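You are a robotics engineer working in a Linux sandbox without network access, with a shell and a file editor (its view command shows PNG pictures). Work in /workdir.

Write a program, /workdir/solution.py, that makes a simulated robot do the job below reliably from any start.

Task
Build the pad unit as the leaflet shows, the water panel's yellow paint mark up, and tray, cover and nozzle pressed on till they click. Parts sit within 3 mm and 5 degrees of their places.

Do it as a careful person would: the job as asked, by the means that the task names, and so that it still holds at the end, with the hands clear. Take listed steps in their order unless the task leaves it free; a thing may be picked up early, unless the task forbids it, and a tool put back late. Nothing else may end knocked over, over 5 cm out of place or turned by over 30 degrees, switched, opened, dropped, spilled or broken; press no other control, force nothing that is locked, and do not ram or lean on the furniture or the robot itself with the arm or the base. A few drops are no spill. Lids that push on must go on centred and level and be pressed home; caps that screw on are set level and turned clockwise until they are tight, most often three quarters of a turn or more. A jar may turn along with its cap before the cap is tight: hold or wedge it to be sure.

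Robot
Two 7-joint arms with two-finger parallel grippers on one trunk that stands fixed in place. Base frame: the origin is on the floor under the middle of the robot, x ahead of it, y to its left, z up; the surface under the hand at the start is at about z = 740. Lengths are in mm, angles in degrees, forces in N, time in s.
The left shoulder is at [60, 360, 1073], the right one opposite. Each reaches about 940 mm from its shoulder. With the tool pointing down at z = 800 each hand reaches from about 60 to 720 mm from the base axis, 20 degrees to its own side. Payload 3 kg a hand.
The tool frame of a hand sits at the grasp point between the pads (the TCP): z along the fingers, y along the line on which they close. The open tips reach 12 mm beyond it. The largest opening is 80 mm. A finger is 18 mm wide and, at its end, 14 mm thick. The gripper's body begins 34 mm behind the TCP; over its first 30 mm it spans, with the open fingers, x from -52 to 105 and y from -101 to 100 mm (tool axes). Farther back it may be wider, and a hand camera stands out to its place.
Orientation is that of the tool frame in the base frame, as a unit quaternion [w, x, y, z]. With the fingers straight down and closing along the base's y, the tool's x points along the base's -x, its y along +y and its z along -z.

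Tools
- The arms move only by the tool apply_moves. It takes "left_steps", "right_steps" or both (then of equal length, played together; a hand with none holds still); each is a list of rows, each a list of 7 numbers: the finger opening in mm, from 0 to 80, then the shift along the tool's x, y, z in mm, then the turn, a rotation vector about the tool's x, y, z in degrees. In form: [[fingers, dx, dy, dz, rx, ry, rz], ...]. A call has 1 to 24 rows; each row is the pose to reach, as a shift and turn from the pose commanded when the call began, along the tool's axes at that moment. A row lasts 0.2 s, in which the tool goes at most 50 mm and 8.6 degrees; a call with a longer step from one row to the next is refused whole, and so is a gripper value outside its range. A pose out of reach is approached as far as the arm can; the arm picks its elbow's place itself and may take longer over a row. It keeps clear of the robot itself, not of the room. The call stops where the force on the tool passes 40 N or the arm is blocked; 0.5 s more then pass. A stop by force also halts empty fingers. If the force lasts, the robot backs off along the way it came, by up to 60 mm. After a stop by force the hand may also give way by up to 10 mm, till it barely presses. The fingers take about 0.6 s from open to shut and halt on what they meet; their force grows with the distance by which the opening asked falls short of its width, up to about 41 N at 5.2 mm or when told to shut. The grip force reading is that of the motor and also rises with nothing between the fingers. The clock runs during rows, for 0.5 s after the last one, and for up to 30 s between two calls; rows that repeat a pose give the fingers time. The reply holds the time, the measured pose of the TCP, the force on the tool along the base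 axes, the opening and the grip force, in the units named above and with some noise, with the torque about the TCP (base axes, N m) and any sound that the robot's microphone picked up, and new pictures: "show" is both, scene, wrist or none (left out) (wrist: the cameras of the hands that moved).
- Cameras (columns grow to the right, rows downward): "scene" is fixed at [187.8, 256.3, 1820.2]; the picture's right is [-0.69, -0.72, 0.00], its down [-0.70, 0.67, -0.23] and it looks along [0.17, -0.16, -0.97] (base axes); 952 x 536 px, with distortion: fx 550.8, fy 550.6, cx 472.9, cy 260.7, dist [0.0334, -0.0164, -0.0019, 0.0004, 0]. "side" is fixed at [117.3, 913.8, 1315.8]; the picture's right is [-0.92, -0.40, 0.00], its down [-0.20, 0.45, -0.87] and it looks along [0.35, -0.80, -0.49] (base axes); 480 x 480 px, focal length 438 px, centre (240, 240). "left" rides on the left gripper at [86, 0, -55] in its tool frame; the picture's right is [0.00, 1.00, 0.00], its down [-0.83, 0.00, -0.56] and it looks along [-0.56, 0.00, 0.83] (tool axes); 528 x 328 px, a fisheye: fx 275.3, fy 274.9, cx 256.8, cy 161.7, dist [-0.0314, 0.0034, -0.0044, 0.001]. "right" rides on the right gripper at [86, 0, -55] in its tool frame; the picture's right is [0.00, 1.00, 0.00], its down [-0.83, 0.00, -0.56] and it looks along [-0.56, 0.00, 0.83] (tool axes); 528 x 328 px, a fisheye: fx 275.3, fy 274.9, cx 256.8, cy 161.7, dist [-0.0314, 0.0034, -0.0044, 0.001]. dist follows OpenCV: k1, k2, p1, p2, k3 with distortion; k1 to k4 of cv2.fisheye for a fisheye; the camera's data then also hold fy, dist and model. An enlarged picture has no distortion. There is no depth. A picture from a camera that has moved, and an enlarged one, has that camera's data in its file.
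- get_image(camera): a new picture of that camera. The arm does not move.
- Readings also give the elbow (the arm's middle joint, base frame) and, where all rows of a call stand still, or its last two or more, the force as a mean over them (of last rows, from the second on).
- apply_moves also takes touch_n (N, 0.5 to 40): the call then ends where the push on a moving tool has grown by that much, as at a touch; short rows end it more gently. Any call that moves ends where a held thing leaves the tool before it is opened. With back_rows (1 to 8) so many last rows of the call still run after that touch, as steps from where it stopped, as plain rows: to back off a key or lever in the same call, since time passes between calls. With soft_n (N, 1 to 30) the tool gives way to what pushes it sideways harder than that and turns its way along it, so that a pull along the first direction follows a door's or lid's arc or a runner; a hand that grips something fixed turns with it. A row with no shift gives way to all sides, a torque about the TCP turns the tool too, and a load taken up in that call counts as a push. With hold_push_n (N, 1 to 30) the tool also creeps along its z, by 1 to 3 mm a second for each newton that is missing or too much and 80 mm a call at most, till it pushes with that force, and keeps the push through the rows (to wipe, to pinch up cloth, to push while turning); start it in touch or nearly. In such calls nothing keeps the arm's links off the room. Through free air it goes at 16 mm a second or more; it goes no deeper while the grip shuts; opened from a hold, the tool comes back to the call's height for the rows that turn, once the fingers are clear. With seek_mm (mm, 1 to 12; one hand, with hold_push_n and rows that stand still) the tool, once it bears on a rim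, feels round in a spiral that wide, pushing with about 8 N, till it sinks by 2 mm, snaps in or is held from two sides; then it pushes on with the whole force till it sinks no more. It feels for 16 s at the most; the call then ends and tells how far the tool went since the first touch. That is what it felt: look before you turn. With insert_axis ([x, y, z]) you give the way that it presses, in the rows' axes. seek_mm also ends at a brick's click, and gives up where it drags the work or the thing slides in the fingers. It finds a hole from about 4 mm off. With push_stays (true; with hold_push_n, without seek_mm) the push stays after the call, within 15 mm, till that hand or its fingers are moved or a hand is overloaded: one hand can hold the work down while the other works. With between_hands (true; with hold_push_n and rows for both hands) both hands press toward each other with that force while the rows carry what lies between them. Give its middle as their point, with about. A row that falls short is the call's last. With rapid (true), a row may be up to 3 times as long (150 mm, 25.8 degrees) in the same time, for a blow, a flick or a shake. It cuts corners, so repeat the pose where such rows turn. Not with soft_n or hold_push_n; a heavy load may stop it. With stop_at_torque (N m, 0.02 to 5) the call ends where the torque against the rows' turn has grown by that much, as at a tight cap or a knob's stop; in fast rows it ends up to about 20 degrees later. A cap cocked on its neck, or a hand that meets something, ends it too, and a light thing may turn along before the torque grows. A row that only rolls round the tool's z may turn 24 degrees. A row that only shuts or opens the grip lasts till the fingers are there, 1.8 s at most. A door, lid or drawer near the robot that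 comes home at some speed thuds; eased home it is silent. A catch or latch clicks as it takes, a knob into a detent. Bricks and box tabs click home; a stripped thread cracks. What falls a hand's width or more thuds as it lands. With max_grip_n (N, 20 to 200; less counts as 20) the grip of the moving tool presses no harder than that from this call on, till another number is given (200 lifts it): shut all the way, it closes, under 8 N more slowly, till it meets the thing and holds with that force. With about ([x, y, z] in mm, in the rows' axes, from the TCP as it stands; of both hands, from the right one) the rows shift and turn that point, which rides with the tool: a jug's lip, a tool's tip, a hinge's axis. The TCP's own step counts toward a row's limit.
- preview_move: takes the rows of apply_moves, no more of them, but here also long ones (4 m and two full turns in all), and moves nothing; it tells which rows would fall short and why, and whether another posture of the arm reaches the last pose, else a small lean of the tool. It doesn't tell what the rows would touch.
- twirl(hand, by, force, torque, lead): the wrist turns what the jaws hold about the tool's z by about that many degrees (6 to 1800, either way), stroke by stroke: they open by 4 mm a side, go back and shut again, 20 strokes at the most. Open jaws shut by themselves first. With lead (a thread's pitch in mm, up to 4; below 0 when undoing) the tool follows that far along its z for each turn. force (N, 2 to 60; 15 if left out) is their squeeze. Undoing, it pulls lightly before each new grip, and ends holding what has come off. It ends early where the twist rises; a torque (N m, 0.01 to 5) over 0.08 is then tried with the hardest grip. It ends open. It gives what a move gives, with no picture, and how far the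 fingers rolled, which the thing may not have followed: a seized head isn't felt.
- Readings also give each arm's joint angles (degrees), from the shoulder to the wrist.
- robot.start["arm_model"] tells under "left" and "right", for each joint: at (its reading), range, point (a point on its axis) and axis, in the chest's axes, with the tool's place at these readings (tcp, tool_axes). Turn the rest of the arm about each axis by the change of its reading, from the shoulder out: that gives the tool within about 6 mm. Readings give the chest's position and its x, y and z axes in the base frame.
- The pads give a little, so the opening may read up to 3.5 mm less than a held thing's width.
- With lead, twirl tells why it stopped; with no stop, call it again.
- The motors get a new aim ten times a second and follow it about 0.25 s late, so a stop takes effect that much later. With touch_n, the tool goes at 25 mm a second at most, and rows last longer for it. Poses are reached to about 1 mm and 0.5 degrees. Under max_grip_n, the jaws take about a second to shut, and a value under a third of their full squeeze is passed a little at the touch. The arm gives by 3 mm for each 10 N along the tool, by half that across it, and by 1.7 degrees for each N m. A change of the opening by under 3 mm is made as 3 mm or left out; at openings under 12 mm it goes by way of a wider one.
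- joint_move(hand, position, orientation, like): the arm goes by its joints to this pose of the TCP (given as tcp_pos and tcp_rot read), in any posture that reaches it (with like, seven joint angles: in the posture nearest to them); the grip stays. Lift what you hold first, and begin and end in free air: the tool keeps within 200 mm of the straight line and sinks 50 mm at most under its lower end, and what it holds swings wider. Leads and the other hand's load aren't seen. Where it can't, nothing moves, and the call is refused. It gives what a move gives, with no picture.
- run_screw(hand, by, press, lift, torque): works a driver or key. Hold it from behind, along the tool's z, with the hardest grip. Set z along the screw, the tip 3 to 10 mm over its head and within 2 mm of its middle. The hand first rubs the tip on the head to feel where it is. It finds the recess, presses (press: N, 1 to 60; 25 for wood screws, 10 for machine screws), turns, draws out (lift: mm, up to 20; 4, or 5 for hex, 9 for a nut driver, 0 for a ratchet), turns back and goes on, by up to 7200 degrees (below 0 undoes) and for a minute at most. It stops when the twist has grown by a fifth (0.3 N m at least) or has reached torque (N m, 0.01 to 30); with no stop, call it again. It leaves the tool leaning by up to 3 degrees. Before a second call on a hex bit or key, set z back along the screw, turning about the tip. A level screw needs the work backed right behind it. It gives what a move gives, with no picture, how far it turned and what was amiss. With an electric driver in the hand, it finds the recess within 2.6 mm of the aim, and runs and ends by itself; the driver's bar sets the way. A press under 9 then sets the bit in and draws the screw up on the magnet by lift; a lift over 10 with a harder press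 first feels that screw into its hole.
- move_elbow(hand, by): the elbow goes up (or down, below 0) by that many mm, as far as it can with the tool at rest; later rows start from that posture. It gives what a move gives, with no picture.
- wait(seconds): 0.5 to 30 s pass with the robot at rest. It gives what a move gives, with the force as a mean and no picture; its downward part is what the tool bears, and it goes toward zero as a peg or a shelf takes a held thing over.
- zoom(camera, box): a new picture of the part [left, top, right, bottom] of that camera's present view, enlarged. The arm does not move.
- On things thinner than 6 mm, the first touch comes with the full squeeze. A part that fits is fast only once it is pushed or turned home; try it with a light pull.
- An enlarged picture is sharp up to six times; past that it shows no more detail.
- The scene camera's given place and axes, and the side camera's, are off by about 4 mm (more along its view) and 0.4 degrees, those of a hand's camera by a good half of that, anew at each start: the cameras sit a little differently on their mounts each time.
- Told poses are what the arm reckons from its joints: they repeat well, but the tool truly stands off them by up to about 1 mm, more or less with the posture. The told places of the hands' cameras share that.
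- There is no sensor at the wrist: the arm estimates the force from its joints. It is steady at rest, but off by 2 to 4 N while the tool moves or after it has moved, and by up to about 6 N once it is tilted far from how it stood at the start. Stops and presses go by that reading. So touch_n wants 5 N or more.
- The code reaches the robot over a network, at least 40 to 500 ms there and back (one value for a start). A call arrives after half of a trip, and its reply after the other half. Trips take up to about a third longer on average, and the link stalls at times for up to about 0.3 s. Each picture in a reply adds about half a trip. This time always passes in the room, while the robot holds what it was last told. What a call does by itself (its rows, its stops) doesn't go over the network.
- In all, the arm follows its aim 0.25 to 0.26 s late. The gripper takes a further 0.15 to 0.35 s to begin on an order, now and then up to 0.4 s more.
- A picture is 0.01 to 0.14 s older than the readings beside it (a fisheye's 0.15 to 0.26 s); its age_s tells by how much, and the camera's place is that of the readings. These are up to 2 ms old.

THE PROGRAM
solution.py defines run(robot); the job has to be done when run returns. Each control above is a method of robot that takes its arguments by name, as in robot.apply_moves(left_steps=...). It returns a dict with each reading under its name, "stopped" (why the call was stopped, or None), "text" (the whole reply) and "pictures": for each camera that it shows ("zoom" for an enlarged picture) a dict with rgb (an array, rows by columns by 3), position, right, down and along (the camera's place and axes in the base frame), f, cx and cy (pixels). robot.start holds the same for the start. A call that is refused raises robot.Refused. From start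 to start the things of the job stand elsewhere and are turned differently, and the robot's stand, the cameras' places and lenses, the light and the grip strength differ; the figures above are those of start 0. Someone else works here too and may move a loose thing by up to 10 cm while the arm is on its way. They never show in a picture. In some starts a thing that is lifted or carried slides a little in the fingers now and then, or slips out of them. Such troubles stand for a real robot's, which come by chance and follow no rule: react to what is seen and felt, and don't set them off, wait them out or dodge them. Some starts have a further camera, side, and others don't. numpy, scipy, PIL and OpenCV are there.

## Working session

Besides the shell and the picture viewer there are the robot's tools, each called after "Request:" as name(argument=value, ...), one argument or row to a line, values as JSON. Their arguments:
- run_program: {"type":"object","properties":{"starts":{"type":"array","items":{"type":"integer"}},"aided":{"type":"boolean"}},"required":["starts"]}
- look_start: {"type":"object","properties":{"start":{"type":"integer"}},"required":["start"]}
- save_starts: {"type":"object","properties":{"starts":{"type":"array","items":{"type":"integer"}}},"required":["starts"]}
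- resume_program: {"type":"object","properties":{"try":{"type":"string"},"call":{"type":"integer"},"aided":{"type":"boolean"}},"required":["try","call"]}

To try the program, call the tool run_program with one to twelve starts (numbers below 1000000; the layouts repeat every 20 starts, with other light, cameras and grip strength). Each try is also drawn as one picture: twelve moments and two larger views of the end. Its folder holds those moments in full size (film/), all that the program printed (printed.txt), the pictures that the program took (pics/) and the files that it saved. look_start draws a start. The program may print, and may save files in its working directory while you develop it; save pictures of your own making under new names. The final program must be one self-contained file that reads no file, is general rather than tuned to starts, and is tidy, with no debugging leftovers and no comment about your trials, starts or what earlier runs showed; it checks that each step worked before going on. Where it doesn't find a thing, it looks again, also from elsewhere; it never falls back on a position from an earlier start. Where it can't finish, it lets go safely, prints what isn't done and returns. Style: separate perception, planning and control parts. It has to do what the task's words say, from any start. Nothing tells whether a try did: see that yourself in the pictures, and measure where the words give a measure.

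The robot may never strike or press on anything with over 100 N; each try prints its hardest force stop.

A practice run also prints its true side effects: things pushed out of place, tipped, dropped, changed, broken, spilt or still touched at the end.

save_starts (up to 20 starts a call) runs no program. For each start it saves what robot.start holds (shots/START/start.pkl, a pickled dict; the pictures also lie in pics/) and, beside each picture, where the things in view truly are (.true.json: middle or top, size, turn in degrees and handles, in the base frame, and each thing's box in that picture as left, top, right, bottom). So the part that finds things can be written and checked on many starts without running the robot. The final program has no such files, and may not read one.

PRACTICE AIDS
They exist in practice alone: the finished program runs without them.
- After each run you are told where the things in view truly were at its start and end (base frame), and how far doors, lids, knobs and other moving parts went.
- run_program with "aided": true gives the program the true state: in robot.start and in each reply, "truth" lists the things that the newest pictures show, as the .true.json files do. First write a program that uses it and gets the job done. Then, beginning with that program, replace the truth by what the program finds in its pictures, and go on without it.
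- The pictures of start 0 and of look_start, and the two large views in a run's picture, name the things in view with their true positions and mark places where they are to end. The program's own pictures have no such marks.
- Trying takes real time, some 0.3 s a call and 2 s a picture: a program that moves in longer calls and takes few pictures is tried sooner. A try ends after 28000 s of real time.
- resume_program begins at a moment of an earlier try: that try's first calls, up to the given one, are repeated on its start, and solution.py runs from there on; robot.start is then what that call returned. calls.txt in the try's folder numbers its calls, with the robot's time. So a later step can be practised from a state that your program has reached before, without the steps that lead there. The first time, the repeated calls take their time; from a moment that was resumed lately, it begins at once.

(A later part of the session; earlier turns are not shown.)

```bash
cd /workdir && ls && wc -l src/*.py && cat build.sh && tail -20 dev/devtail.py && grep -n '#D' src/*.py | head -80
```

```text
__pycache__
build.sh
dev
last.sh
lg.sh
pg.sh
pics
runs
shots
solution.py
src
start0
tl.sh
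v
    33 src/00_head.py
   168 src/10_geometry.py
   107 src/25_robot.py
    69 src/28_outline.py
   102 src/29_shapes.py
   181 src/30_kit.py
   163 src/38_world.py
   305 src/42_fit.py
   106 src/44_search.py
   236 src/46_eyes.py
   266 src/50_planning.py
   203 src/60_control.py
   475 src/70_job.py
  2414 total
#!/bin/bash
# build.sh stub|dev|final
cd /workdir
case $1 in
 stub) cat src/[0-3]* dev/stub_eyes.py src/50* src/60* src/70* dev/devtail.py > solution.py;;
 dev) cat src/*.py dev/devtail.py > solution.py;;
 final) cat src/*.py | grep -v '#D$' > solution.py;;
esac
python -m py_compile solution.py && wc -l solution.py
    DEV['rejected']=None
    trial=result.world; support={p:result.support.get(p,0) for p in parts}
    DEV['fits'].append(dict(tag=tag,motion=motion,frame=frame,pics=[(p.n,p.camera,p.screens.poses.astype(np.float32),p.screens.half) for p in pictures],parts=[p.name for p in parts],prior=dev_world(W),post=dev_world(trial),support={p.name:v for p,v in support.items()},widths={h.name:h.width for h in eyes.hands}))
    log('#%d'%(len(DEV['fits'])-1),tag,''.join(p.camera[0] for p in pictures),'; '.join('%s %.2f d%.1f/%.1f%s'%(p.name,support[p],*apart(W[p],trial[p]),dev_truth(trial,p)) for p in parts))
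def dev_plan(tag,part,plan): log(tag,part.name,plan and (plan.hand.name,'%.1f'%plan.cost,np.round(twist(plan.grasp.tool)),plan.grasp.opening,np.round(plan.pick),None if plan.target is None else np.round(plan.target[:3,3])))
def dev_state(job,part,*more):
    W=job.world; log('  >',*more,part.name,'off',np.round(twist(inv(W.nearest_seat(part))@W[part]),1),'doubt',W.doubt(part,SUPPORT[part],apply(W[part],part.feet)),
        *[('slid',np.round(twist(h.held@h.grasp.tool),1)) for h in job.hands if h.load is part])
_run=run
def run(robot):
    t=time.process_time()
    try: _run(robot)
    except Exception as e: traceback.print_exc(file=LOG); print('EXC',repr(e))
    log('cpu',time.process_time()-t)
    if 'truth' in robot.start:
        T={t['name']:t for t in robot.get_image(camera='scene').get('truth',[])}
        b=np.array((T.get('drain base') or DEV['truth'][BASE][1])['centre'])
        log('END base',b,*['%s %s'%(NAMES[k].name,np.array(t['centre'])-b) for k,t in T.items() if k in NAMES and NAMES[k] is not BASE])
    pickle.dump(dict(calls=DEV['calls'],fits=DEV['fits'],start={k:v for k,v in robot.start.items() if k!='pictures'}),open('dev.pkl','wb'))
DEV['miss']=shift(*np.random.default_rng().uniform(-2.5,2.5,2)); log('miss',DEV['miss'][:2,3])
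src/42_fit.py:93:    debug: np.ndarray  #D
src/42_fit.py:155:                    np.c_[edge, side, pixels[:, 0], pixels[:, -1], normal, ways @ world[part][:3, :3], apply(inv(world[part]), points)],  #D
src/42_fit.py:253:        DEV['rejected'] = result  #D
src/42_fit.py:267:        DEV['follow'] = DEV.get('follow', []) * (doubt > 0) + [result]  #D
src/44_search.py:75:            DEV.setdefault('match', []).append(round(float(_), 2))  #D
src/46_eyes.py:63:        dev_fit(self, 'track', self.world, pictures, parts, result)  #D
src/46_eyes.py:69:        dev_fit(self, 'follow', self.world, pictures, [part, *others], result, motion, frame)  #D
src/46_eyes.py:94:                dev_fit(self, 'identify', trial, [picture], [part], result)  #D
src/46_eyes.py:100:                log('   in view %.2f support %.2f' % (share_in_view(result.world, picture, part), support))  #D
src/46_eyes.py:102:                log('   distinction %.3f' % trials[-1][0]) if part.outline.token else None  #D
src/46_eyes.py:120:            log('   ends', part.name, '%.3f %.3f' % (lead, self.sureness[part]))  #D
src/46_eyes.py:211:        log('gauge', near, far)  #D
src/46_eyes.py:216:        log('gauged', dev_truth(self.world, PANEL), dev_truth(self.world, FRAME))  #D
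src/50_planning.py:150:                    plans[-1].parts = (grasp.cost, pick[i, j] - grasp.cost, costs[k] - pick[i, j])  #D
src/50_planning.py:203:        log('views', hand.name, len(easier), [(np.round((tools[easier[i]] @ CAMERA_MOUNT)[:3, 3] - target).astype(int).tolist(), round(float(judge(tools[easier[i]] @ CAMERA_MOUNT)), 1), round(float(cost[i]), 1)) for i in cost.argsort()[:3]])  #D
src/50_planning.py:263:        log('route', at_ends, len(nodes), len(done), np.round(nodes[:2]))  #D
src/60_control.py:30:        dev_call(self, name, arguments, reply)  #D
src/60_control.py:109:        if self.command is not commands[-1]: log('aim reset', self.name, name, np.round(twist(inv(commands[-1]) @ self.told), 1))  #D
src/60_control.py:152:        t0 = DEV['t']  #D
src/60_control.py:157:                    log('diverted', np.round(last), np.round(q), np.round(self.joints))  #D
src/60_control.py:159:        log('follow', self.name, len(route), '%.1fs' % (DEV['t'] - t0), np.abs(route[0] - route[-1]).max().round(), 'want', np.round(route[-1]).astype(int), 'off', np.abs(self.joints - route[-1]).max().round(1))  #D
src/60_control.py:188:        log('grip', self.name, part.name, self.width, self._reading('grasp_force'), self._reading('wrist_force'))  #D
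src/70_job.py:56:                log('refusal', refusal)  #D
src/70_job.py:116:            log('out of sight')  #D
src/70_job.py:125:        log('moved by %.1f' % moved)  #D
src/70_job.py:187:        dev_plan('upright', part, plan)  #D
src/70_job.py:207:            dev_plan('plan', part, plan)  #D
src/70_job.py:211:                dev_plan('aside', part, aside)  #D
src/70_job.py:229:        if hand.grasp.second and not self.corrections: deviation = DEV['miss'] @ deviation  #D
src/70_job.py:251:        dev_state(self, hand.load)  #D
src/70_job.py:279:        dev_plan('second', part, plan)  #D
src/70_job.py:298:        log('down', np.round(self.world.feet_offsets(part).mean(0), 1), self.link.clicked, hand._reading('wrist_force'))  #D
src/70_job.py:301:            log('press', np.round(self.world.feet_offsets(part).mean(0), 1), self.link.clicked, hand._reading('wrist_force'))  #D
src/70_job.py:358:        log('miss', part.name, '%.1f' % self.world.miss(part))  #D
src/70_job.py:364:        dev_plan('push', part, plan)  #D
src/70_job.py:372:            log('pushed', np.round(twist(inv(tool) @ hand.pose), 1), self.link.clicked, hand._reading('wrist_force'))  #D
src/70_job.py:379:        dev_plan('again', part, plan)  #D
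src/70_job.py:393:        dev_state(self, part, 'FINAL', self.link.clicked)  #D
src/70_job.py:454:                log('TROUBLE', trouble)  #D
```

```bash
cd /workdir && cat src/00_head.py src/30_kit.py src/70_job.py
```

```text
"""Builds the pad unit in the leaflet's order: strainer, frame, water panel, tray, cover, nozzle.

The file holds, in this order: geometry, the models of the kit and the robot, perception,
planning, control, and the steps of the job.
"""

import heapq
import itertools
from contextlib import suppress
from dataclasses import dataclass, field, replace

import cv2
import numpy as np
from scipy import ndimage
from scipy.spatial.transform import Rotation


class Trouble(Exception):
    """Something did not go as it should; the step is begun afresh."""


class Slip(Trouble):
    """A part has slipped out of the fingers."""

    def __init__(self, part):
        super().__init__(f"the {part.name} slipped out of the fingers")
        self.part = part


class Refusal(Trouble):
    """A move cannot be made, and nothing has been touched."""


# ==================================================================================================
# The model of the kit. Each part's own axes are those that it has in the finished unit: z up,
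# y along the base, x to the base's far side.
# ==================================================================================================

BOARD_TOP, BOARD_THICKNESS = 752.0, 12.0
BASE_ON_BOARD = shift(60, -45)
BOARD_SIZE = np.array([170.0, 420.0])
BOARD_FIXTURES = (box(52, (21, 34), (0, 30)).mirrored(Y).at(shift(0, -360))
                  + cylinder(12.5, (0, 18)).at(shift(-20, -265))
                  + box((30, 62), (135, 172), (0, 12)).mirrored(X, Y).at(BASE_ON_BOARD))
# The bench, and the room beyond the board's edges, which is left to whatever stands there.
KEEP_OUT = (box((-250, 900), 1200, (-100, -BOARD_THICKNESS)) + box((190, 900), 1200, (0, 265))
            + box((460, 900), 1200, (0, 1200)) + box((30, 900), (-1200, -432), (0, 145)))


@dataclass
class Grasp:
    tool: np.ndarray      # the tool's pose in the part's axes
    width: float
    opening: float
    cost: float = 0.0
    aside: float = 0.0    # the wide open hand stands off by this, and one finger draws the part in
    exact: bool = True    # if not, the part may turn as the fingers close, and end up narrower
    second: bool = False  # it is for a part that already stands in the unit

    def stance(self, taking):
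        """The tool's pose in the part's axes and the opening, on taking the part or leaving it."""
        if taking and self.aside:
            return self.tool @ shift(y=self.aside), 80
        return self.tool, self.opening

    @property
    def error(self):
        """How the part may sit in the fingers, in the tool's axes. One that hangs from them lies flat between them."""
        return spread((0.8, 0.2, 1), (0.15, 0.3, 0.2)) if self.second else spread((1, 0.5, 1), (0.7, 1, 0.7))

    @property
    def slip(self):
        """How it may have moved in them from one look to the next."""
        return spread((1, 0, 1), (0, 1.2, 0)) if self.second else spread((2.5, 0.3, 2.5), (0.6, 3, 0.9))


@dataclass(eq=False, repr=False)
class Part:
    name: str
    solids: Solids
    outline: Outline
    rests: tuple = (pose(),)      # how it may lie on the board, the usual way first
    seat: np.ndarray = field(default_factory=pose)      # its place in the base's axes
    turns: tuple = (0,)           # the turns about z that leave it the same
    foot: tuple = (0, 0, 0)       # a corner with which it enters the unit
    depth: float = 0.0            # how far above its seat it first meets the unit
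    play: tuple = (0.2, 0.2)      # how loosely it sits there, along x and y
    tolerance: float = 2.8        # how far from its place it may seem to be, as first put in
    clicks: bool = False
    grasps: list = ()             # to mount it
    spare_grasps: list = ()       # only to move it to where there is more room
    second_grasps: list = ()      # for the other hand, where one cannot take it all the way
    pushes: list = ()             # to press it home with the fingertips
    rim: tuple = ()               # where the fingertips set on to tip it upright, should it lie on its side

    @property
    def feet(self):
        return np.array([(x, y, 1) for x in (-1, 1) for y in (-1, 1)]) * self.foot

    def lies_as_usual(self, T):
        return angle_between(T[2, :3], self.rests[0][2, :3]) < 20


def nearest_turn(part, T, other):
    """Of the poses that look the same as T, the one nearest to the other."""
    return max((T @ turn(Z, angle) for angle in part.turns), key=lambda same: np.sum(same[:3, :3] * other[:3, :3]))


def alike(part, T, other, distance, angle):
    return bool(np.less(apart(nearest_turn(part, T, other), other), (distance, angle)).all())


def grasp_family(point, approach, closing, width, play, tilts=(0,), cost=0.0, flipped=0.0):
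    """Grasps at a point, tilted about the closing line; `flipped` prices the camera's other side."""
    straight = pose(point) @ axes(approach, closing)
    return [Grasp(straight @ turn(Y, tilt) @ turn(Z, flip), width, min(width + 2 * play, 80),
                  cost + abs(tilt) / 15 + extra)
            for tilt in tilts for flip, extra in ((0, 0), (180, flipped)) if extra is not None]


def base_part():
    pan = box(50, 160, (0, 6)) + box((47, 50), 160, (0, 35)).mirrored(X) + box(50, (157, 160), (0, 35)).mirrored(Y)
    post = (box(36, (110, 145.5), (0, 45)) + box(36, (137, 145.5), (0, 105))
            + box((29.7, 36), (122, 145.5), (0, 105)).mirrored(X))
    return Part("base", pan + post.mirrored(Y), base_outline(), turns=(0, 180))


def strainer_part():
    tilts = (0, -12, 12, -20, 20, -28, 28)
    grasps = [grasp for aside, play in ((0, 8), (0, 4), (-4, 4), (4, 4))
              for grasp in grasp_family((aside, 0, 24), -Z, Y, 38, play, tilts, abs(aside) / 3 + (8 - play) / 4, None)]
    spare = []
    for forward in (0, -2, 2):
        spare += grasp_family((2 * forward, 0, 24), -Z, Y, 38, 4, range(-45, 46, 5), abs(forward) / 3, None)
        for side in (-1, 1):
            by_wall = grasp_family((forward, 16 * side, 23), -Z, Y, 5, 3, range(-25, 26, 5), 1 + abs(forward) / 3, None)
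            spare += by_wall + [replace(grasp, aside=31 * side, cost=grasp.cost + 1) for grasp in by_wall]
    spare = [replace(grasp, exact=False) for grasp in spare]
    rests = (pose(), shift(12, 0, 19) @ axes(-X, Y))
    return Part("strainer", cylinder(19, (0, 24)), strainer_outline(), rests, shift(z=6), tuple(range(0, 360, 10)),
                depth=9, play=(1, 1), grasps=grasps, spare_grasps=spare)


def frame_part():
    leg = box(28.5, (129.5, 136), (-1, 289.3)) + box((24.5, 28.5), (122, 134.5), (-1, 285.5)).mirrored(X)
    solids = leg.mirrored(Y) + box(28.5, 133, (-1, 22)) + box(19, 70, (-7, 0)) + box(8, 8, (-20, 0))
    grasps = [grasp for side in (-1, 1)
              for grasp in grasp_family((-23, side * 128.3, 112), X, -Y, 12.3, 14, (0, -15, 15), flipped=1.0)]
    return Part("frame", solids, frame_outline(), (shift(-135, 0, 28.4) @ turn(Y, 90),), shift(z=46), foot=(28, 135, -1),
                depth=60, play=(1.2, 1.2), grasps=grasps, spare_grasps=grasps)


def panel_part():
    grasps = grasp_family((0, -106.5, 60), Y, X, 41, 14, flipped=2.0)
    second = [replace(grasp, second=True) for along in (0, -35, 35, -70, 70)
              for grasp in grasp_family((0, along, 113), -Z, X, 41, 12, (0, -12, 12, -22, 22), cost=abs(along) / 35)]
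    return Part("panel", box(20.5, 126.5, 123), panel_outline(), (shift(z=126.5) @ axes(-X, -Z),), shift(z=186),
                (0, 180), (20, 126, -123), depth=272, play=(3, 1.5), tolerance=2.1, grasps=grasps, second_grasps=second)


def tray_part():
    solids = box(22.3, 127, (-50, 0)) + box(35.5, 113, (-2, 0)) + box(16.5, 132, (-2, 0))
    across = [grasp for along in (-20, 20) for grasp in grasp_family((0, along, 1), -Z, X, 70.5, 5, (0, -12, 12))]
    by_wall = [grasp for side, along in itertools.product((-28, 28), (-20, 20))
               for grasp in grasp_family((side, along, 1), -Z, X, 15, 4, (0, -12, 12))]
    pushes = grasp_family((0, 18, FINGER_TIP), -Z, X, 44, 0, (0, -12, 12))
    rests = (shift(z=50), shift(z=28) @ turn(Y, 75.5) @ shift(z=25))
    return Part("tray", solids, tray_outline(), rests, shift(z=338), foot=(22, 120, -50), depth=47, clicks=True,
                grasps=across, spare_grasps=by_wall, pushes=pushes, rim=(21, 0, 7))


def cover_part():
    solids = box(23, 127, (-20, -17)) + box(20, 112, (-27, -20)) + cylinder(13.8, (-17, 0))
    grasps = [grasp for angle in (0, 90, 45, -45)
              for grasp in grasp_family((0, 0, -1), -Z, direction(angle), 27, 9, (0, -12, 12), cost=abs(angle) / 60)]
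    pushes = [grasp for angle in (0, 90)
              for grasp in grasp_family((0, 0, FINGER_TIP), -Z, direction(angle), 0, 0, (0, -12, 12))]
    return Part("cover", solids, cover_outline(), (shift(z=27),), shift(z=358), (0, 180), (20, 110, -27), depth=8,
                clicks=True, grasps=grasps, spare_grasps=grasps, pushes=pushes)


def nozzle_part():
    solids = cylinder(5.4, (-16, 0)) + cylinder(11, (0, 12)) + cylinder(8.4, (12, 30))
    grasps = [grasp for (tilt, height), play in itertools.product(((0, 3), (12, 4.5), (22, 5.5)), (7, 3.5))
              for grasp in grasp_family((height, 0, 22), -X, Y, 16.5, play, (-tilt,), (7 - play) / 4, flipped=3.0)]
    grasps += [grasp for angle in (0, 60, 120)
               for grasp in grasp_family((0, 0, 25), -Z, direction(angle), 16.5, 7, (0, -15, 15))]
    slants = [(np.array([0, np.cos(a), np.sin(a)]), max(22.0, 46 * abs(np.sin(a)) + 14 * abs(np.cos(a))))
              for a in np.radians([0, -15, 15, -30, 30, -45, 45, -75, 75, 90])]
    spare = [grasp for (closing, width), tilt, forward, height
             in itertools.product(slants, range(-50, 51, 5), (0, -4, 4), (3, 6))
             for grasp in grasp_family((height + min(abs(tilt) / 8, 2), 0, 7) + forward * np.cross(X, closing), -X,
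                                       closing, round(width), 4, (tilt,),
                                       3 * abs(closing[1] * closing[2]) + (abs(forward) + height - 3) / 6)]
    spare = [replace(grasp, exact=False) for grasp in spare]
    pushes = [grasp for angle in (0, 90)
              for grasp in grasp_family((0, 0, 30 + FINGER_TIP), -Z, direction(angle), 0, 0, (0, -12, 12))]
    rests = (shift(7, 0, 10) @ axes(-X, Y), shift(z=16))
    return Part("nozzle", solids, nozzle_outline(), rests, shift(z=358), tuple(range(0, 360, 60)), (0, 0, -16),
                depth=16, clicks=True, grasps=grasps, spare_grasps=spare, pushes=pushes)


BOARD = Part("board", box(*BOARD_SIZE, (-BOARD_THICKNESS, 0)), board_outline(), turns=(0, 180))
BASE, STRAINER, FRAME, PANEL = base_part(), strainer_part(), frame_part(), panel_part()
TRAY, COVER, NOZZLE = tray_part(), cover_part(), nozzle_part()
ORDER = (STRAINER, FRAME, PANEL, TRAY, COVER, NOZZLE)
SUPPORT = {STRAINER: BASE, FRAME: BASE, PANEL: FRAME, TRAY: FRAME, COVER: TRAY, NOZZLE: COVER}


def bearers_of(part):
    """The parts by which a part's seat is known."""
    return [SUPPORT[part], *([SUPPORT[SUPPORT[part]]] if SUPPORT[part] in SUPPORT else [])]


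# ==================================================================================================
# The job
# ==================================================================================================

ATTEMPTS = 8          # at each part
HAND_OVER = 112.0     # how far above its seat the panel changes hands
AWKWARD = 11.0        # the cost of a plan from which on the part is first moved to a better place
TOUCH, PRESS = 8.0, 30.0
CAMERAS = (*SIDES, "scene")


class Job:
    def __init__(self, robot):
        self.world = World()
        self.link = Link(robot, self.world)
        self.hands = [Hand(self.link, self.world, name) for name in SIDES]
        self.planner = Planner(self.world, self.hands)
        self.eyes = Eyes(self.link, self.world, self.hands)
        self.plan = None         # by which the part in hand was picked up
        self.source = None       # where it lay
        self.failures = 0        # at putting it in with this grip
        self.corrections = 0     # how often it has been taken up again to set it better
        self.dropped = False

    @property
    def holder(self):
        return next((hand for hand in self.hands if hand.load), None)

    # ---- Moving about ----

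    def go(self, hand, posture):
        """Takes an arm to a posture, by another route if the robot does not follow the first."""
        snags = []
        while len(snags) < 3:
            snag = hand.follow(self.planner.route(hand, posture, snags))
            if snag is None:
                return
            snags.append(snag)
        raise Refusal(f"the {hand.name} arm did not get where it was sent")

    def travel(self, hand, tool, near=None):
        """Takes the hand through free air to a tool pose, in a posture near the given one."""
        q, margin = self.planner.postures(hand.arm, tool[None]) if near is None else hand.arm.solve(tool[None], near)
        if margin[0] < 0:
            raise Trouble(f"the {hand.name} hand cannot reach there")
        if apart(hand.pose, tool)[0] > 4 or np.abs(hand.joints - q[0]).max() > 30:
            self.go(hand, q[0])

    def travel_to_any(self, hand, postures):
        """Takes the hand to the first of these postures that it can get to. Tells whether it did."""
        for q in postures[:4]:
            try:
                self.go(hand, q)
                return True
            except Refusal as refusal:
                log('refusal', refusal)  #D
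                continue
        return False

    def withdraw(self, hand):
        target = self.planner.way_out(hand)
        if target is not None:
            hand.line(target)

    def park(self, hand):
        self.travel(hand, shift(400, 540 * hand.side, 1200) @ DOWN)
        hand.set_fingers(80)

    def park_both(self):
        """Parks the hands, the one that is farther over on its own side first."""
        for hand in sorted(self.hands, key=lambda hand: -hand.side * hand.pose[1, 3]):
            self.park(hand)

    # ---- Finding the parts ----

    def lookouts(self):
        """Yields cameras that look at the board: the scene camera, then a hand's from place after place."""
        self.park_both()
        yield "scene"
        for x, y in ((-60, -200), (-60, 200), (60, -300), (60, 300), (-100, 0), (120, 0)):
            spot = apply(self.world.board if BASE in self.world else shift(500, 0, BOARD_TOP), (x, y, 0))
            hand = self.hands[int(spot[1] < 0)]
            self.park(self.planner.other(hand))
            views = self.planner.viewpoints(hand, spot, (330, 400, 480), (65, 85), lambda view: view[2, 2] * 20)
            if self.travel_to_any(hand, views):
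                yield hand.name

    def get_ready(self):
        for hand in self.hands:
            hand.line(shift(z=max(0, 1150 - hand.aim[2, 3])) @ hand.aim, 0.5)
        self.park_both()
        for hand in self.hands:
            self.eyes.calibrate(hand)
        if not any(map(self.eyes.find_base, self.lookouts())):
< truncated lines 309-377 >
...turn False
        self.source = self.world[part]
        hand.line(shift(z=10) @ hand.aim)
        hand.line(hand.aim @ shift(z=10 - BACK_OFF))
        self.eyes.inspect([hand.name], part, hand.grasp.slip, hand.pose, in_unit=False)
        return True

    def let_go(self, hand):
        hand.release()
        hand.line(hand.aim @ shift(z=-BACK_OFF))

    def put_down(self, hand, place, near=None):
        part = hand.load
        self.travel(hand, shift(z=60) @ place @ inv(hand.held), near)
        self.eyes.inspect([hand.name], part, hand.grasp.slip, hand.pose, in_unit=False)
        hand.line(shift(z=12) @ place @ inv(hand.held))
        hand.feel([shift(z=-20) @ hand.aim], 6, 2)
        self.let_go(hand)
        self.world.suppose(part, place, flat(2, 2) + REST_ERROR)

    def set_upright(self, part):
        """Tips a part that lies on its side back upright."""
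        grasps, arc = righting(part, self.world[part])
        plan = self.planner.reach(part, grasps, self.hands, False, arc[-1])
        dev_plan('upright', part, plan)  #D
        if not plan:
            raise Trouble(f"there is no room to set the {part.name} upright")
        if self.get_to(part, plan):
            plan.hand.feel([step @ plan.hand.aim for step in arc], 1.5 * TOUCH)
            plan.hand.line(shift(z=BACK_OFF) @ plan.hand.aim)
            self.world.forget(part)
            self.search(part)

    def take(self, part):
        """Picks a part up in a grasp that serves to mount it, after moving it to a better place if need be."""
        moves = 0
        for _ in range(6):
            if part.rim and not part.lies_as_usual(self.world[part]):
                self.set_upright(part)
                continue
            stop = HAND_OVER if part.second_grasps else 0
            seats = [shift(z=stop) @ self.world.seat(part) @ turn(Z, angle) for angle in part.turns]
            lift = part.depth - stop + HOVER
            plan, aside = self.planner.transfer(part, part.grasps, seats, lift), None
            dev_plan('plan', part, plan)  #D
            if part.spare_grasps and (not plan or (plan.cost > AWKWARD and not moves)):
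                places = self.planner.free_places(part, seats, lift)
                aside = places and self.planner.transfer(part, part.spare_grasps, places, 60)
                dev_plan('aside', part, aside)  #D
            if aside and (not plan or aside.cost < plan.cost - 1):
                if self.pick(part, aside):
                    self.put_down(aside.hand, aside.target, aside.place)
                    self.stays_put(aside.hand, part, 0)
                    moves += 1
            elif not plan:
                self.eyes.disbelieve(part)
                raise Trouble(f"there is no room to grasp the {part.name}")
            elif self.pick(part, plan):
                return
        raise Trouble(f"the {part.name} could not be picked up")

    # ---- Mounting ----

    def holding(self, hand, height, deviation=pose()):
        """The tool's pose that holds the load at this height over its seat."""
        part = hand.load
        if hand.grasp.second and not self.corrections: deviation = DEV['miss'] @ deviation  #D
        seat = (between(*self.world.places(part), 0.5) if hand.grasp.second
                else nearest_turn(part, self.world.seat(part), self.plan.target))
        return shift(z=height) @ seat @ deviation @ inv(hand.held)

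    def post_watch(self, hand, height):
        """Takes the other hand to where its camera best shows how the load, at this height, stands to the unit."""
        part, helper = hand.load, self.planner.other(hand)
        now = self.world.feet_offsets(part)[:, 2].mean()
        down = shift(z=-min(now, 200))
        swept = hand.solids().at(down) + hand.solids().at(shift(*-BACK_OFF * hand.pose[:3, 2]) @ down)
        mouth = apply(self.world.seat(part), (0, 0, part.depth + part.foot[2]))
        doubt = self.eyes.judge_of_views(hand, helper, now - height)
        helper.set_fingers(80)
        views = self.planner.viewpoints(helper, mouth, np.array([150, 210, 290]) + 0.7 * part.foot[1], (8, 28, 48, 65),
                                        lambda view: 12 * doubt(view), swept)
        self.travel_to_any(helper, views)

    def watch(self, hand):
        """Looks at how the load stands to the unit."""
        if not self.eyes.inspect(CAMERAS, hand.load, hand.grasp.slip, hand.pose):
            raise Trouble(f"the {hand.load.name} cannot be seen in the {hand.name} hand")
        dev_state(self, hand.load)  #D

    def line_up(self, hand, height):
        """Lowers the load to this height over its seat, and sees to it that it is in line there."""
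        for _ in range(3):
            now = max(self.world.feet_offsets(hand.load)[:, 2].mean(), height)
            if hand.feel([self.holding(hand, now), self.holding(hand, height)], TOUCH):
                raise Trouble(f"the {hand.load.name} met something on its way down")
            self.watch(hand)
            if np.less(apart(hand.aim, self.holding(hand, height)), (2, 1)).all():
                return
        raise Trouble(f"the {hand.load.name} could not be lined up")

    def thread(self, hand):
        """Enters a load that is held by one end, and sees to it that both ends have gone in."""
        part = hand.load
        path = [self.holding(hand, part.depth, step) for step in threading(part, hand.grasp)]
        if hand.feel(path, TOUCH):
            raise Trouble(f"the {part.name} met something as it went in")
        self.watch(hand)
        if self.world.feet_offsets(part)[:, 2].max() > part.depth - 7:
            raise Trouble(f"an end of the {part.name} has not gone in")

    def hand_over(self, hand):
        """Lets the other hand take the load, which stands in the unit, by its upper edge."""
        part, helper = hand.load, self.planner.other(hand)
        self.line_up(hand, HAND_OVER)
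        plan = self.planner.reach(part, part.second_grasps, [helper], True, shift(z=-HAND_OVER))
        dev_plan('second', part, plan)  #D
        if not plan:
            raise Trouble(f"the {part.name} cannot be handed over")
        self.travel(helper, self.world[part] @ plan.grasp.tool @ shift(z=-BACK_OFF), plan.pick)
        self.watch(hand)
        self.approach(helper, self.world[part] @ plan.grasp.tool, plan.grasp.opening)
        helper.grip(part, plan.grasp)
        self.let_go(hand)

    def is_down(self, part):
        """Tells whether a part is on its seat, or so near it that it only needs pressing home."""
        return self.link.clicked or self.world.feet_offsets(part)[:, 2].max() < min(12 if part.clicks else 7, part.depth - 3)

    def lower(self, hand):
        """Lowers the load onto its seat, and presses it home if it is to click."""
        part = hand.load
        now = self.world.feet_offsets(part)[:, 2].mean()
        self.link.clicked = False
        hand.feel([self.holding(hand, now)] * 2 + [self.holding(hand, -9)], TOUCH, 2)
        log('down', np.round(self.world.feet_offsets(part).mean(0), 1), self.link.clicked, hand._reading('wrist_force'))  #D
        if part.clicks and not self.link.clicked and self.is_down(part):
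            hand.feel([shift(z=-30) @ hand.aim], PRESS, 1.26)
            log('press', np.round(self.world.feet_offsets(part).mean(0), 1), self.link.clicked, hand._reading('wrist_force'))  #D
        if not self.link.clicked:
            self.watch(hand)
        if not self.is_down(part):
            raise Trouble(f"the {part.name} has not gone down to its seat")

    def insert(self):
        """Takes the part in hand into the unit and lets go of it there."""
        hand = self.holder
        part = hand.load
        if not hand.grasp.second:
            self.travel(hand, self.holding(hand, part.depth + HOVER), self.plan.place)
            self.eyes.inspect([hand.name], part, hand.grasp.slip, hand.pose)
            self.post_watch(hand, part.depth + 5)
            self.watch(hand)
            self.line_up(hand, part.depth + 5)
            if abs(hand.grasp.tool[1, 3]) > 100:
                self.thread(hand)
            elif part.depth > 30:
                self.line_up(hand, part.depth - 15)
            if part.second_grasps:
                self.hand_over(hand)
                hand = self.holder
        if hand.grasp.second:
            self.post_watch(hand, 15)
            self.watch(hand)
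            self.line_up(hand, 15)
        self.lower(hand)
        self.let_go(hand)

    def look_over(self, part):
        """Looks at a part that has been left in the unit, if need be from elsewhere. Tells whether it is there."""
        needed, motion = (GOOD_SUPPORT, spread((4, 4, 10), 3)) if self.dropped else (LEAST_SUPPORT, spread(1.2, 0.5))
        for hand in (None, *self.hands):
            if hand:
                self.park(self.planner.other(hand))
                middle = part.solids.at(self.world[part]).middle[:3, 3]
                views = self.planner.viewpoints(hand, middle, (250, 350), (28, 48, 65), lambda view: 5 * view[2, 2])
                self.travel_to_any(hand, views)
            if self.eyes.inspect(CAMERAS, part, motion, self.world[part]) >= needed or self.link.clicked:
                return True
        return False

    def gauge_panel(self):
        """Looks at the panel from straight above its middle, since from there its ragged ends mislead alike."""
        seat = self.world.seat(PANEL)
        top = apply(seat, (0, 0, -PANEL.foot[2]))
        for hand in sorted(self.hands, key=lambda hand: np.linalg.norm(hand.pose[:3, 3] - top)):
            self.park(self.planner.other(hand))
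            hand.set_fingers(80)
            views = self.planner.viewpoints(hand, top, (230,), (89,), lambda view: 8 * abs(view[:3, 0] @ seat[:3, 0]))
            if self.travel_to_any(hand, views) and self.eyes.gauge_panel(hand.name):
                return

    def sits_well(self, part):
        if part is PANEL and self.is_down(part):
            self.gauge_panel()
        log('miss', part.name, '%.1f' % self.world.miss(part))  #D
        return self.is_down(part) and self.world.miss(part) < part.tolerance + 0.5 * self.corrections

    def press_home(self, part):
        """Presses on a part with the fingertips."""
        plan = self.planner.reach(part, part.pushes, self.hands, False)
        dev_plan('push', part, plan)  #D
        if plan:
            hand, tool = plan.hand, self.world[part] @ plan.grasp.tool
            self.park(self.planner.other(hand))
            self.travel(hand, tool @ shift(z=-BACK_OFF), plan.pick)
            hand.set_fingers(plan.grasp.opening)
            hand.line(shift(z=15) @ tool)
            hand.feel([shift(z=-25) @ tool], PRESS + 5, 1.1)
            log('pushed', np.round(twist(inv(tool) @ hand.pose), 1), self.link.clicked, hand._reading('wrist_force'))  #D
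            hand.line(shift(z=BACK_OFF / 2) @ tool)

    def take_again(self, part):
        """Lays hold of a part that stands in the unit."""
        self.corrections += 1
        plan = self.planner.reach(part, part.second_grasps or part.grasps, self.hands, False)
        dev_plan('again', part, plan)  #D
        if plan:
            self.lay_hold(part, replace(plan, target=self.world[part], place=plan.pick))

    def mount(self, part):
        """Does what is still to be done for a part to sit in its place."""
        if not self.holder and not self.world.over_seat(part):
            self.search(part)
            self.take(part)
        if self.holder:
            self.insert()
        if not self.look_over(part):
            self.world.forget(part)
            raise Trouble(f"the {part.name} is not in the unit")
        dev_state(self, part, 'FINAL', self.link.clicked)  #D
        if part.clicks and not self.link.clicked and self.is_down(part):
            self.press_home(part)
        if not (self.link.clicked if part.clicks else self.sits_well(part)):
            self.take_again(part)
            raise Trouble(f"the {part.name} did not {'click' if part.clicks else 'sit well'}")
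        self.world.note_mounted(part)

    # ---- Getting over trouble ----

    def get_clear(self):
        """Takes the hands away from what they are near, and a load out of the unit."""
        if self.holder and self.link.clicked and self.world.over_seat(self.holder.load):
            self.let_go(self.holder)
        holder = self.holder
        for hand in self.hands:
            if hand is not holder:
                self.withdraw(hand)
        if holder and self.world.over_seat(holder.load):
            with suppress(Refusal):
                self.park(self.planner.other(holder))
            height = 25 if holder.grasp.second else holder.load.depth + HOVER
            rise = height - self.world.feet_offsets(holder.load)[:, 2].min()
            holder.line(shift(z=max(0, rise)) @ holder.aim, 0.15)
        elif holder:
            self.withdraw(holder)

    def put_back(self):
        """Sets down what a hand holds: where it came from, or in the unit if it already stands there."""
        hand = self.holder
        if hand and hand.grasp.second:
            hand.feel([shift(z=-2 * HAND_OVER) @ hand.aim], TOUCH, 2)
            self.let_go(hand)
        elif hand:
            self.park(self.planner.other(hand))
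            self.put_down(hand, self.source)

    def recover(self, trouble):
        self.get_clear()
        if isinstance(trouble, Slip) and not self.holder:
            self.dropped = True
            self.park_both()
            if self.world.over_seat(trouble.part):
                self.world.suppose(trouble.part, self.world.nearest_seat(trouble.part), looseness(trouble.part))
            else:
                self.world.forget(trouble.part)
        self.failures += 1
        if self.failures >= 3:
            self.put_back()

    def persist(self, step, *arguments):
        """Does a step, and after any trouble gets the hands clear and does it again."""
        trouble = None
        for _ in range(ATTEMPTS):
            try:
                if trouble:
                    self.recover(trouble)
                return step(*arguments)
            except Trouble as new_trouble:
                trouble = new_trouble
                print(f"Trouble: {trouble}.")
                log('TROUBLE', trouble)  #D
        raise trouble

    def run(self):
        try:
            self.persist(self.get_ready)
            for part in ORDER:
                self.corrections, self.link.clicked = 0, False
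                self.persist(self.mount, part)
        except Trouble:
            print("Not mounted:", ", ".join(part.name for part in ORDER if part not in self.world.mounted))
            for step in (self.get_clear, self.put_back):
                with suppress(Trouble):
                    step()
        else:
            print("The pad unit is built.")
        with suppress(Trouble):
            self.persist(self.park_both)


def run(robot):
    Job(robot).run()
```

```bash
cd /workdir && cat src/60_control.py src/44_search.py
```

```text
# ==================================================================================================
# Control
# ==================================================================================================

MAX_ROWS = 24
JOINT_LEG = 50.0
SIDES = {"left": 1, "right": -1}
ARM_ERROR = spread(0.7, 0.06)


class Link:
    """Makes the calls to the robot, keeps its latest readings and tells the world of them."""

    def __init__(self, robot, world):
        self.robot, self.world = robot, world
        self.readings, self.postures = {}, {}
        self.at_rest = True
        self.clicked = False
        self._take_in(robot.start)

    def call(self, name, **arguments):
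        try:
            reply = getattr(self.robot, name)(**arguments)
        except self.robot.Refused as refusal:
            raise Refusal(f"{name} was refused: {refusal}") from refusal
        self.at_rest = name in ("wait", "zoom")
        self.clicked |= any(line.startswith("heard") and ("snap" in line or "click" in line)
                            for line in reply["text"].splitlines())
        self._take_in(reply)
        dev_call(self, name, arguments, reply)  #D
        return reply

    def _take_in(self, reply):
        self.readings.update(reply)
        for side in SIDES:
            w, x, y, z = self.readings[f"{side}_tcp_rot"]
            told = pose(self.readings[f"{side}_tcp_pos"], Rotation.from_quat([x, y, z, w]).as_matrix())
            self.world.local[f"{side} as told"] = told
            posture = np.array(self.readings[f"{side}_joint angles"])
            if side in self.postures:
                self.world.fade(f"{side} tool", np.exp(-np.abs(posture - self.postures[side]).max() / 70), pose(), ARM_ERROR)
            else:
                self.world.place(f"{side} tool", pose(), ARM_ERROR, f"{side} as told")
            self.postures[side] = posture


class Hand:
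    """Moves one arm and its gripper, and keeps track of what it holds."""

    def __init__(self, link, world, name):
        self.link, self.world, self.name = link, world, name
        self.side, self.tool = SIDES[name], f"{name} tool"
        self.arm = Arm(link.readings, name)
        self.command, self.opening = self.told, min(self.width, 80.0)
        self.load = self.grasp = self.grip_width = None

    def _reading(self, name):
        return np.array(self.link.readings[f"{self.name}_{name}"], float)

    @property
    def told(self):
        return self.world[f"{self.name} as told"]

    @property
    def pose(self):
        return self.world[self.tool]

    @property
    def aim(self):
        """Where the tool has been sent; friction in the joints keeps it a little off that."""
        return self.command @ self.world.local[self.tool]

    @property
    def held(self):
        """The load's pose in the tool's axes."""
        return self.world.local[self.load]

    @property
    def joints(self):
        return self._reading("joint angles")

    @property
    def width(self):
        return float(self._reading("width"))

    @property
    def pushing(self):
        return np.linalg.norm(self._reading("wrist_force")) > 15

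    def tool_solids(self):
        """The gripper and its load, in the tool's axes."""
        solids = gripper_solids(self.width)
        return solids + self.load.solids.at(self.held) if self.load else solids

    def solids(self, bulk=0.0):
        """The gripper and the arm, the latter thicker by `bulk`, where they are now."""
        balls = [pose(middle) for middle in self.arm.balls(self.joints[None])[0]]
        return gripper_solids(self.width).at(self.pose) + Solids(balls, np.outer(self.arm.RADII, [0.9] * 3) + bulk)

    def _move(self, name, commands, **arguments):
        """Makes a call that goes through these commanded poses. Tells whether a touch ended it."""
        stopped = self.link.call(name, **arguments)["stopped"] or ""
        if stopped:
            passed = [between(a, b, share) for a, b in zip([self.command, *commands], commands)
                      for share in np.linspace(0, 1, 9)]
            commands = [min(passed, key=lambda T: apart(T, self.told)[0])]
        followed = np.less(apart(commands[-1], self.told), (3, 1.5)).all() or (self.pushing and not stopped)
        self.command = commands[-1] if followed else self.told
        if self.command is not commands[-1]: log('aim reset', self.name, name, np.round(twist(inv(commands[-1]) @ self.told), 1))  #D
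        if self.load and ("left the tool" in stopped or self.width < self.grip_width - 5):
            lost = self.load
            self.release()
            raise Slip(lost)
        if stopped and "as much as was asked" not in stopped:
            raise Trouble(f"the {self.name} hand was stopped: {stopped}")
        return bool(stopped)

    def _rows(self, openings, commands, **options):
        rows = [[float(opening), *map(float, twist(inv(self.command) @ T))] for opening, T in zip(openings, commands)]
        return self._move("apply_moves", commands, **{f"{self.name}_steps": rows}, **options)

    def play(self, poses, **options):
        """Goes through these poses, one to a row. Tells whether a touch ended the move."""
        commands = np.array(poses) @ inv(self.world.local[self.tool])
        for first in range(0, len(commands), MAX_ROWS):
            chunk = list(commands[first:first + MAX_ROWS])
            if self._rows([self.opening] * len(chunk), chunk, **options):
                return True
            distance, angle = apart(self.told, chunk[-1])
            if distance > 15 and self.pushing and options:
                return True
            if distance > 15 or angle > 6:
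                raise Trouble(f"the {self.name} hand fell {distance:.0f} mm and {angle:.0f} degrees short")
        return False

    def _leg(self, q):
        """Goes by the joints to a posture. Tells whether the arm has taken it."""
        tool = self.arm.forward(q[None])[0][0]
        x, y, z, w = Rotation.from_matrix(tool[:3, :3]).as_quat().tolist()
        try:
            self._move("joint_move", [tool], hand=self.name, position=tool[:3, 3].tolist(),
                       orientation=[w, x, y, z], like=q.tolist())
        except Refusal:
            return False
        return np.abs(np.diff(self.arm.balls(np.array([q, self.joints])), axis=0)).max() < 30

    def follow(self, route):
        """Goes by the joints from posture to posture, in legs short enough to stay on the way.

        If the robot refuses a leg, or takes another posture than the one asked, this stops and gives the
        middle of that leg."""
        t0 = DEV['t']  #D
        for a, b in zip(route, route[1:]):
            stations = np.linspace(a, b, int(np.abs(a - b).max() / JOINT_LEG) + 2)
            for last, q in zip(stations, stations[1:]):
                if not self._leg(q):
                    log('diverted', np.round(last), np.round(q), np.round(self.joints))  #D
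                    return (last + q) / 2
        log('follow', self.name, len(route), '%.1fs' % (DEV['t'] - t0), np.abs(route[0] - route[-1]).max().round(), 'want', np.round(route[-1]).astype(int), 'off', np.abs(self.joints - route[-1]).max().round(1))  #D
        return None

    def line(self, target, pace=0.3):
        """Goes straight to a pose, gathering and losing speed gently; pace 1 is the fastest."""
        distance, angle = apart(self.aim, target)
        count = int(np.ceil(max(distance / 45, angle / 7.5) / pace)) + 3
        speed = np.minimum(np.minimum(np.arange(1, count + 1), np.arange(count, 0, -1)), 4)
        self.play([between(self.aim, target, share) for share in np.cumsum(speed) / speed.sum()])

    def feel(self, targets, force, step=4.0):
        """Goes straight from target to target until it is pushed back. Tells whether it was."""
        poses = []
        for a, b in zip([self.aim, *targets], targets):
            distance, angle = apart(a, b)
            count = max(int(np.ceil(max(distance, 4 * angle) / step)), 1)
            poses += [between(a, b, n / count) for n in range(1, count + 1)]
        return self.play(poses, touch_n=force)

    def set_fingers(self, opening):
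        if opening == 0 or abs(opening - self.width) > 1.5:
            self.opening = opening
            self._rows([opening] * 3, [self.command] * 3)

    def grip(self, part, grasp):
        """Closes on a part, gently at first, and checks by the width that it is between the pads."""
        openings = [*np.arange(self.width - 4, max(grasp.width + 2, 12), -4.0), 0, 0, 0]
        self.opening = 0
        self._rows(openings, [self.command] * len(openings))
        log('grip', self.name, part.name, self.width, self._reading('grasp_force'), self._reading('wrist_force'))  #D
        if not (grasp.width - 4 if grasp.exact else 1) < self.width < grasp.width + 3:
            width = self.width
            self.set_fingers(grasp.opening)
            raise Trouble(f"the fingers closed to {width:.0f} mm on the {part.name}")
        self.load, self.grasp, self.grip_width = part, grasp, self.width
        self.world.place(part, inv(grasp.tool), spread(0, 0), self.tool)
        self.world.loosen([part], grasp.error, self.pose)

    def release(self):
        if self.world.carrier[self.load] == self.tool:
            self.world.carry(self.load, BASE)
        self.load = None
        self.set_fingers(self.grasp.opening)


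# ==================================================================================================
# Perception: searching the bench by colour and rough shape
# ==================================================================================================

CELL = 3.0
GROUND = np.stack(np.meshgrid(np.arange(150, 900, CELL), np.arange(-680, 720, CELL), 0, indexing="ij"), 3)[:, :, 0]
SOFTNESS = np.array([0.3, 0.18, 0.06, 0.3])     # of the limits of a colour
LEAST_MATCH = 0.35
LEAST_VIEW = 0.4      # the share of a part's outline that must be in view to tell whether it is there


class Overview:
    """A picture of the bench, with its colours taken relative to the board's wood."""

    def __init__(self, world, picture):
        self.picture, self.view = picture, world[picture.camera]
        pixels = picture.project(self.view, GROUND + BOARD_TOP * Z)
        own, shown = picture.tints(0.75), picture.shows(pixels)
        ground = look_up(own, pixels)
        if BASE in world:
            self.off_board = world.off_board(GROUND)
            wooden = shown & (self.off_board < 1)
        else:
            self.off_board = np.zeros(shown.shape)
            wooden = shown & (ground[..., WARM] > np.percentile(ground[..., WARM], 15) + 0.3)
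        if wooden.sum() < 300:
            raise Trouble("the board is not in view")
        self.surface = GROUND + (BOARD_TOP - BOARD_THICKNESS * (self.off_board > 0))[..., None] * Z
        scale = picture.f / (self.view[2, 3] - BOARD_TOP)
        self.traits = np.dstack([own - np.median(ground[wooden], 0), picture.roughness(max(scale, 1.5))])

    def evidence(self, limits, height, known):
        """Over the ground: 1 where this colour shows at this height, -1 where another does, and 0 where
        the robot or one of the known solids is in the way."""
        inside = np.minimum(self.traits - limits[:, 0], limits[:, 1] - self.traits) / SOFTNESS
        fits = np.clip(inside + 0.5, 0, 1).prod(2).astype(np.float32)
        points, eye = GROUND + (BOARD_TOP + height) * Z, self.view[:3, 3]
        pixels = self.picture.project(self.view, points)
        sparse = points[1::3, 1::3]
        beyond = eye + (sparse - eye) * (eye[2] - BOARD_TOP) / (eye[2] - BOARD_TOP - height)
        hidden = (self.picture.screens + known).hide(eye, beyond.reshape(-1, 3)).reshape(sparse.shape[:2])
        seen = cv2.resize(1 - hidden.astype(np.float32), GROUND.shape[1::-1]) * self.picture.shows(pixels)
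        return (2 * look_up(fits, pixels)[..., 0] - 1) * seen


def stencil(body):
    """Weights that reward a colour on the body's footprint and punish it round about."""
    height = np.ptp(body.corners[:, 2])
    gap = 2 + 0.15 * min(height, 60)
    count = int((np.linalg.norm(body.corners[:, :2], axis=1).max() + gap + 15) / CELL)
    steps = np.arange(-count, count + 1) * CELL
    points = np.stack(np.meshgrid(steps, steps, -1, indexing="ij"), 3).reshape(-1, 3)
    footprint = body.hide(1e6 * Z, points, 0).reshape(len(steps), -1)
    away = ndimage.distance_transform_edt(~footprint) * CELL
    ring = (away > gap) & (away < gap + 13)
    return (footprint / footprint.sum() - 0.6 * ring / ring.sum()).astype(np.float32)


def guesses(overview, part, rest, known, count):
    """The likeliest poses of a part that lies this way up, by its colour; those on the board come first."""
    body, found, best = part.outline.body.at(rest), [], []
    top, weights = body.corners[:, 2].max(), stencil(body)
    evidence = np.mean([overview.evidence(part.outline.colour, top * share, known)
                        for share in ((0.25, 0.85) if top > 100 else (0.6,))], 0).astype(np.float32)
    period = 360 / len(part.turns) if abs(rest[2, 2]) > 0.9 else 360
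    middle = (len(weights) // 2,) * 2
    for yaw in np.linspace(0, period, int(np.ceil(period / max(130 / middle[0], 1.5))), endpoint=False):
        turned = cv2.warpAffine(weights, cv2.getRotationMatrix2D(middle, yaw, 1), weights.shape)
        match = cv2.filter2D(evidence, -1, turned, borderType=cv2.BORDER_CONSTANT) - overview.off_board / 150
        peaks = np.argwhere((match == cv2.dilate(match, np.ones((15, 15)))) & (match > LEAST_MATCH))
        found += [(match[i, j], shift(*overview.surface[i, j]) @ turn(Z, yaw) @ rest) for i, j in peaks]
    for _, T in sorted(found, key=lambda one: -one[0]):
        if not any(alike(part, either, other, 25, 35) for other in best for either in either_way(part, T)):
            best.append(T)
            DEV.setdefault('match', []).append(round(float(_), 2))  #D
        if len(best) == count:
            break
    return best


def share_in_view(world, picture, part):
    """How much of a part's outline is in a picture and not hidden by other things."""
    view, alone = world[picture.camera], World()
    alone.place(part, world[part], spread(0, 0))
    shown, whole = (visible_pieces(scene, part, view[:3, 3], screens)[0][:, 0]
                    for scene, screens in ((world, picture.screens), (alone, Solids())))
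    return picture.shows(picture.project(view, shown)).sum() / len(whole)


def either_way(part, T):
    """The pose, and for a part whose ends differ by little, the same end for end."""
    return [T, T @ part.outline.reversal] if part.outline.token else [T]


def distinction(world, picture, part, T):
    """How clearly the picture shows the token of a part at this pose; NaN if that place is not in view."""
    if not part.outline.token:
        return 0.0
    lines, tint = part.outline.token
    view, points = world[picture.camera], apply(T, lines)
    pixels = picture.project(view, points)
    if not picture.shows(pixels).all() or picture.screens.hide(view[:3, 3], points.reshape(-1, 3)).any():
        return np.nan
    return look_up(picture.tints(1.5), pixels)[..., tint].std(1).max()
```

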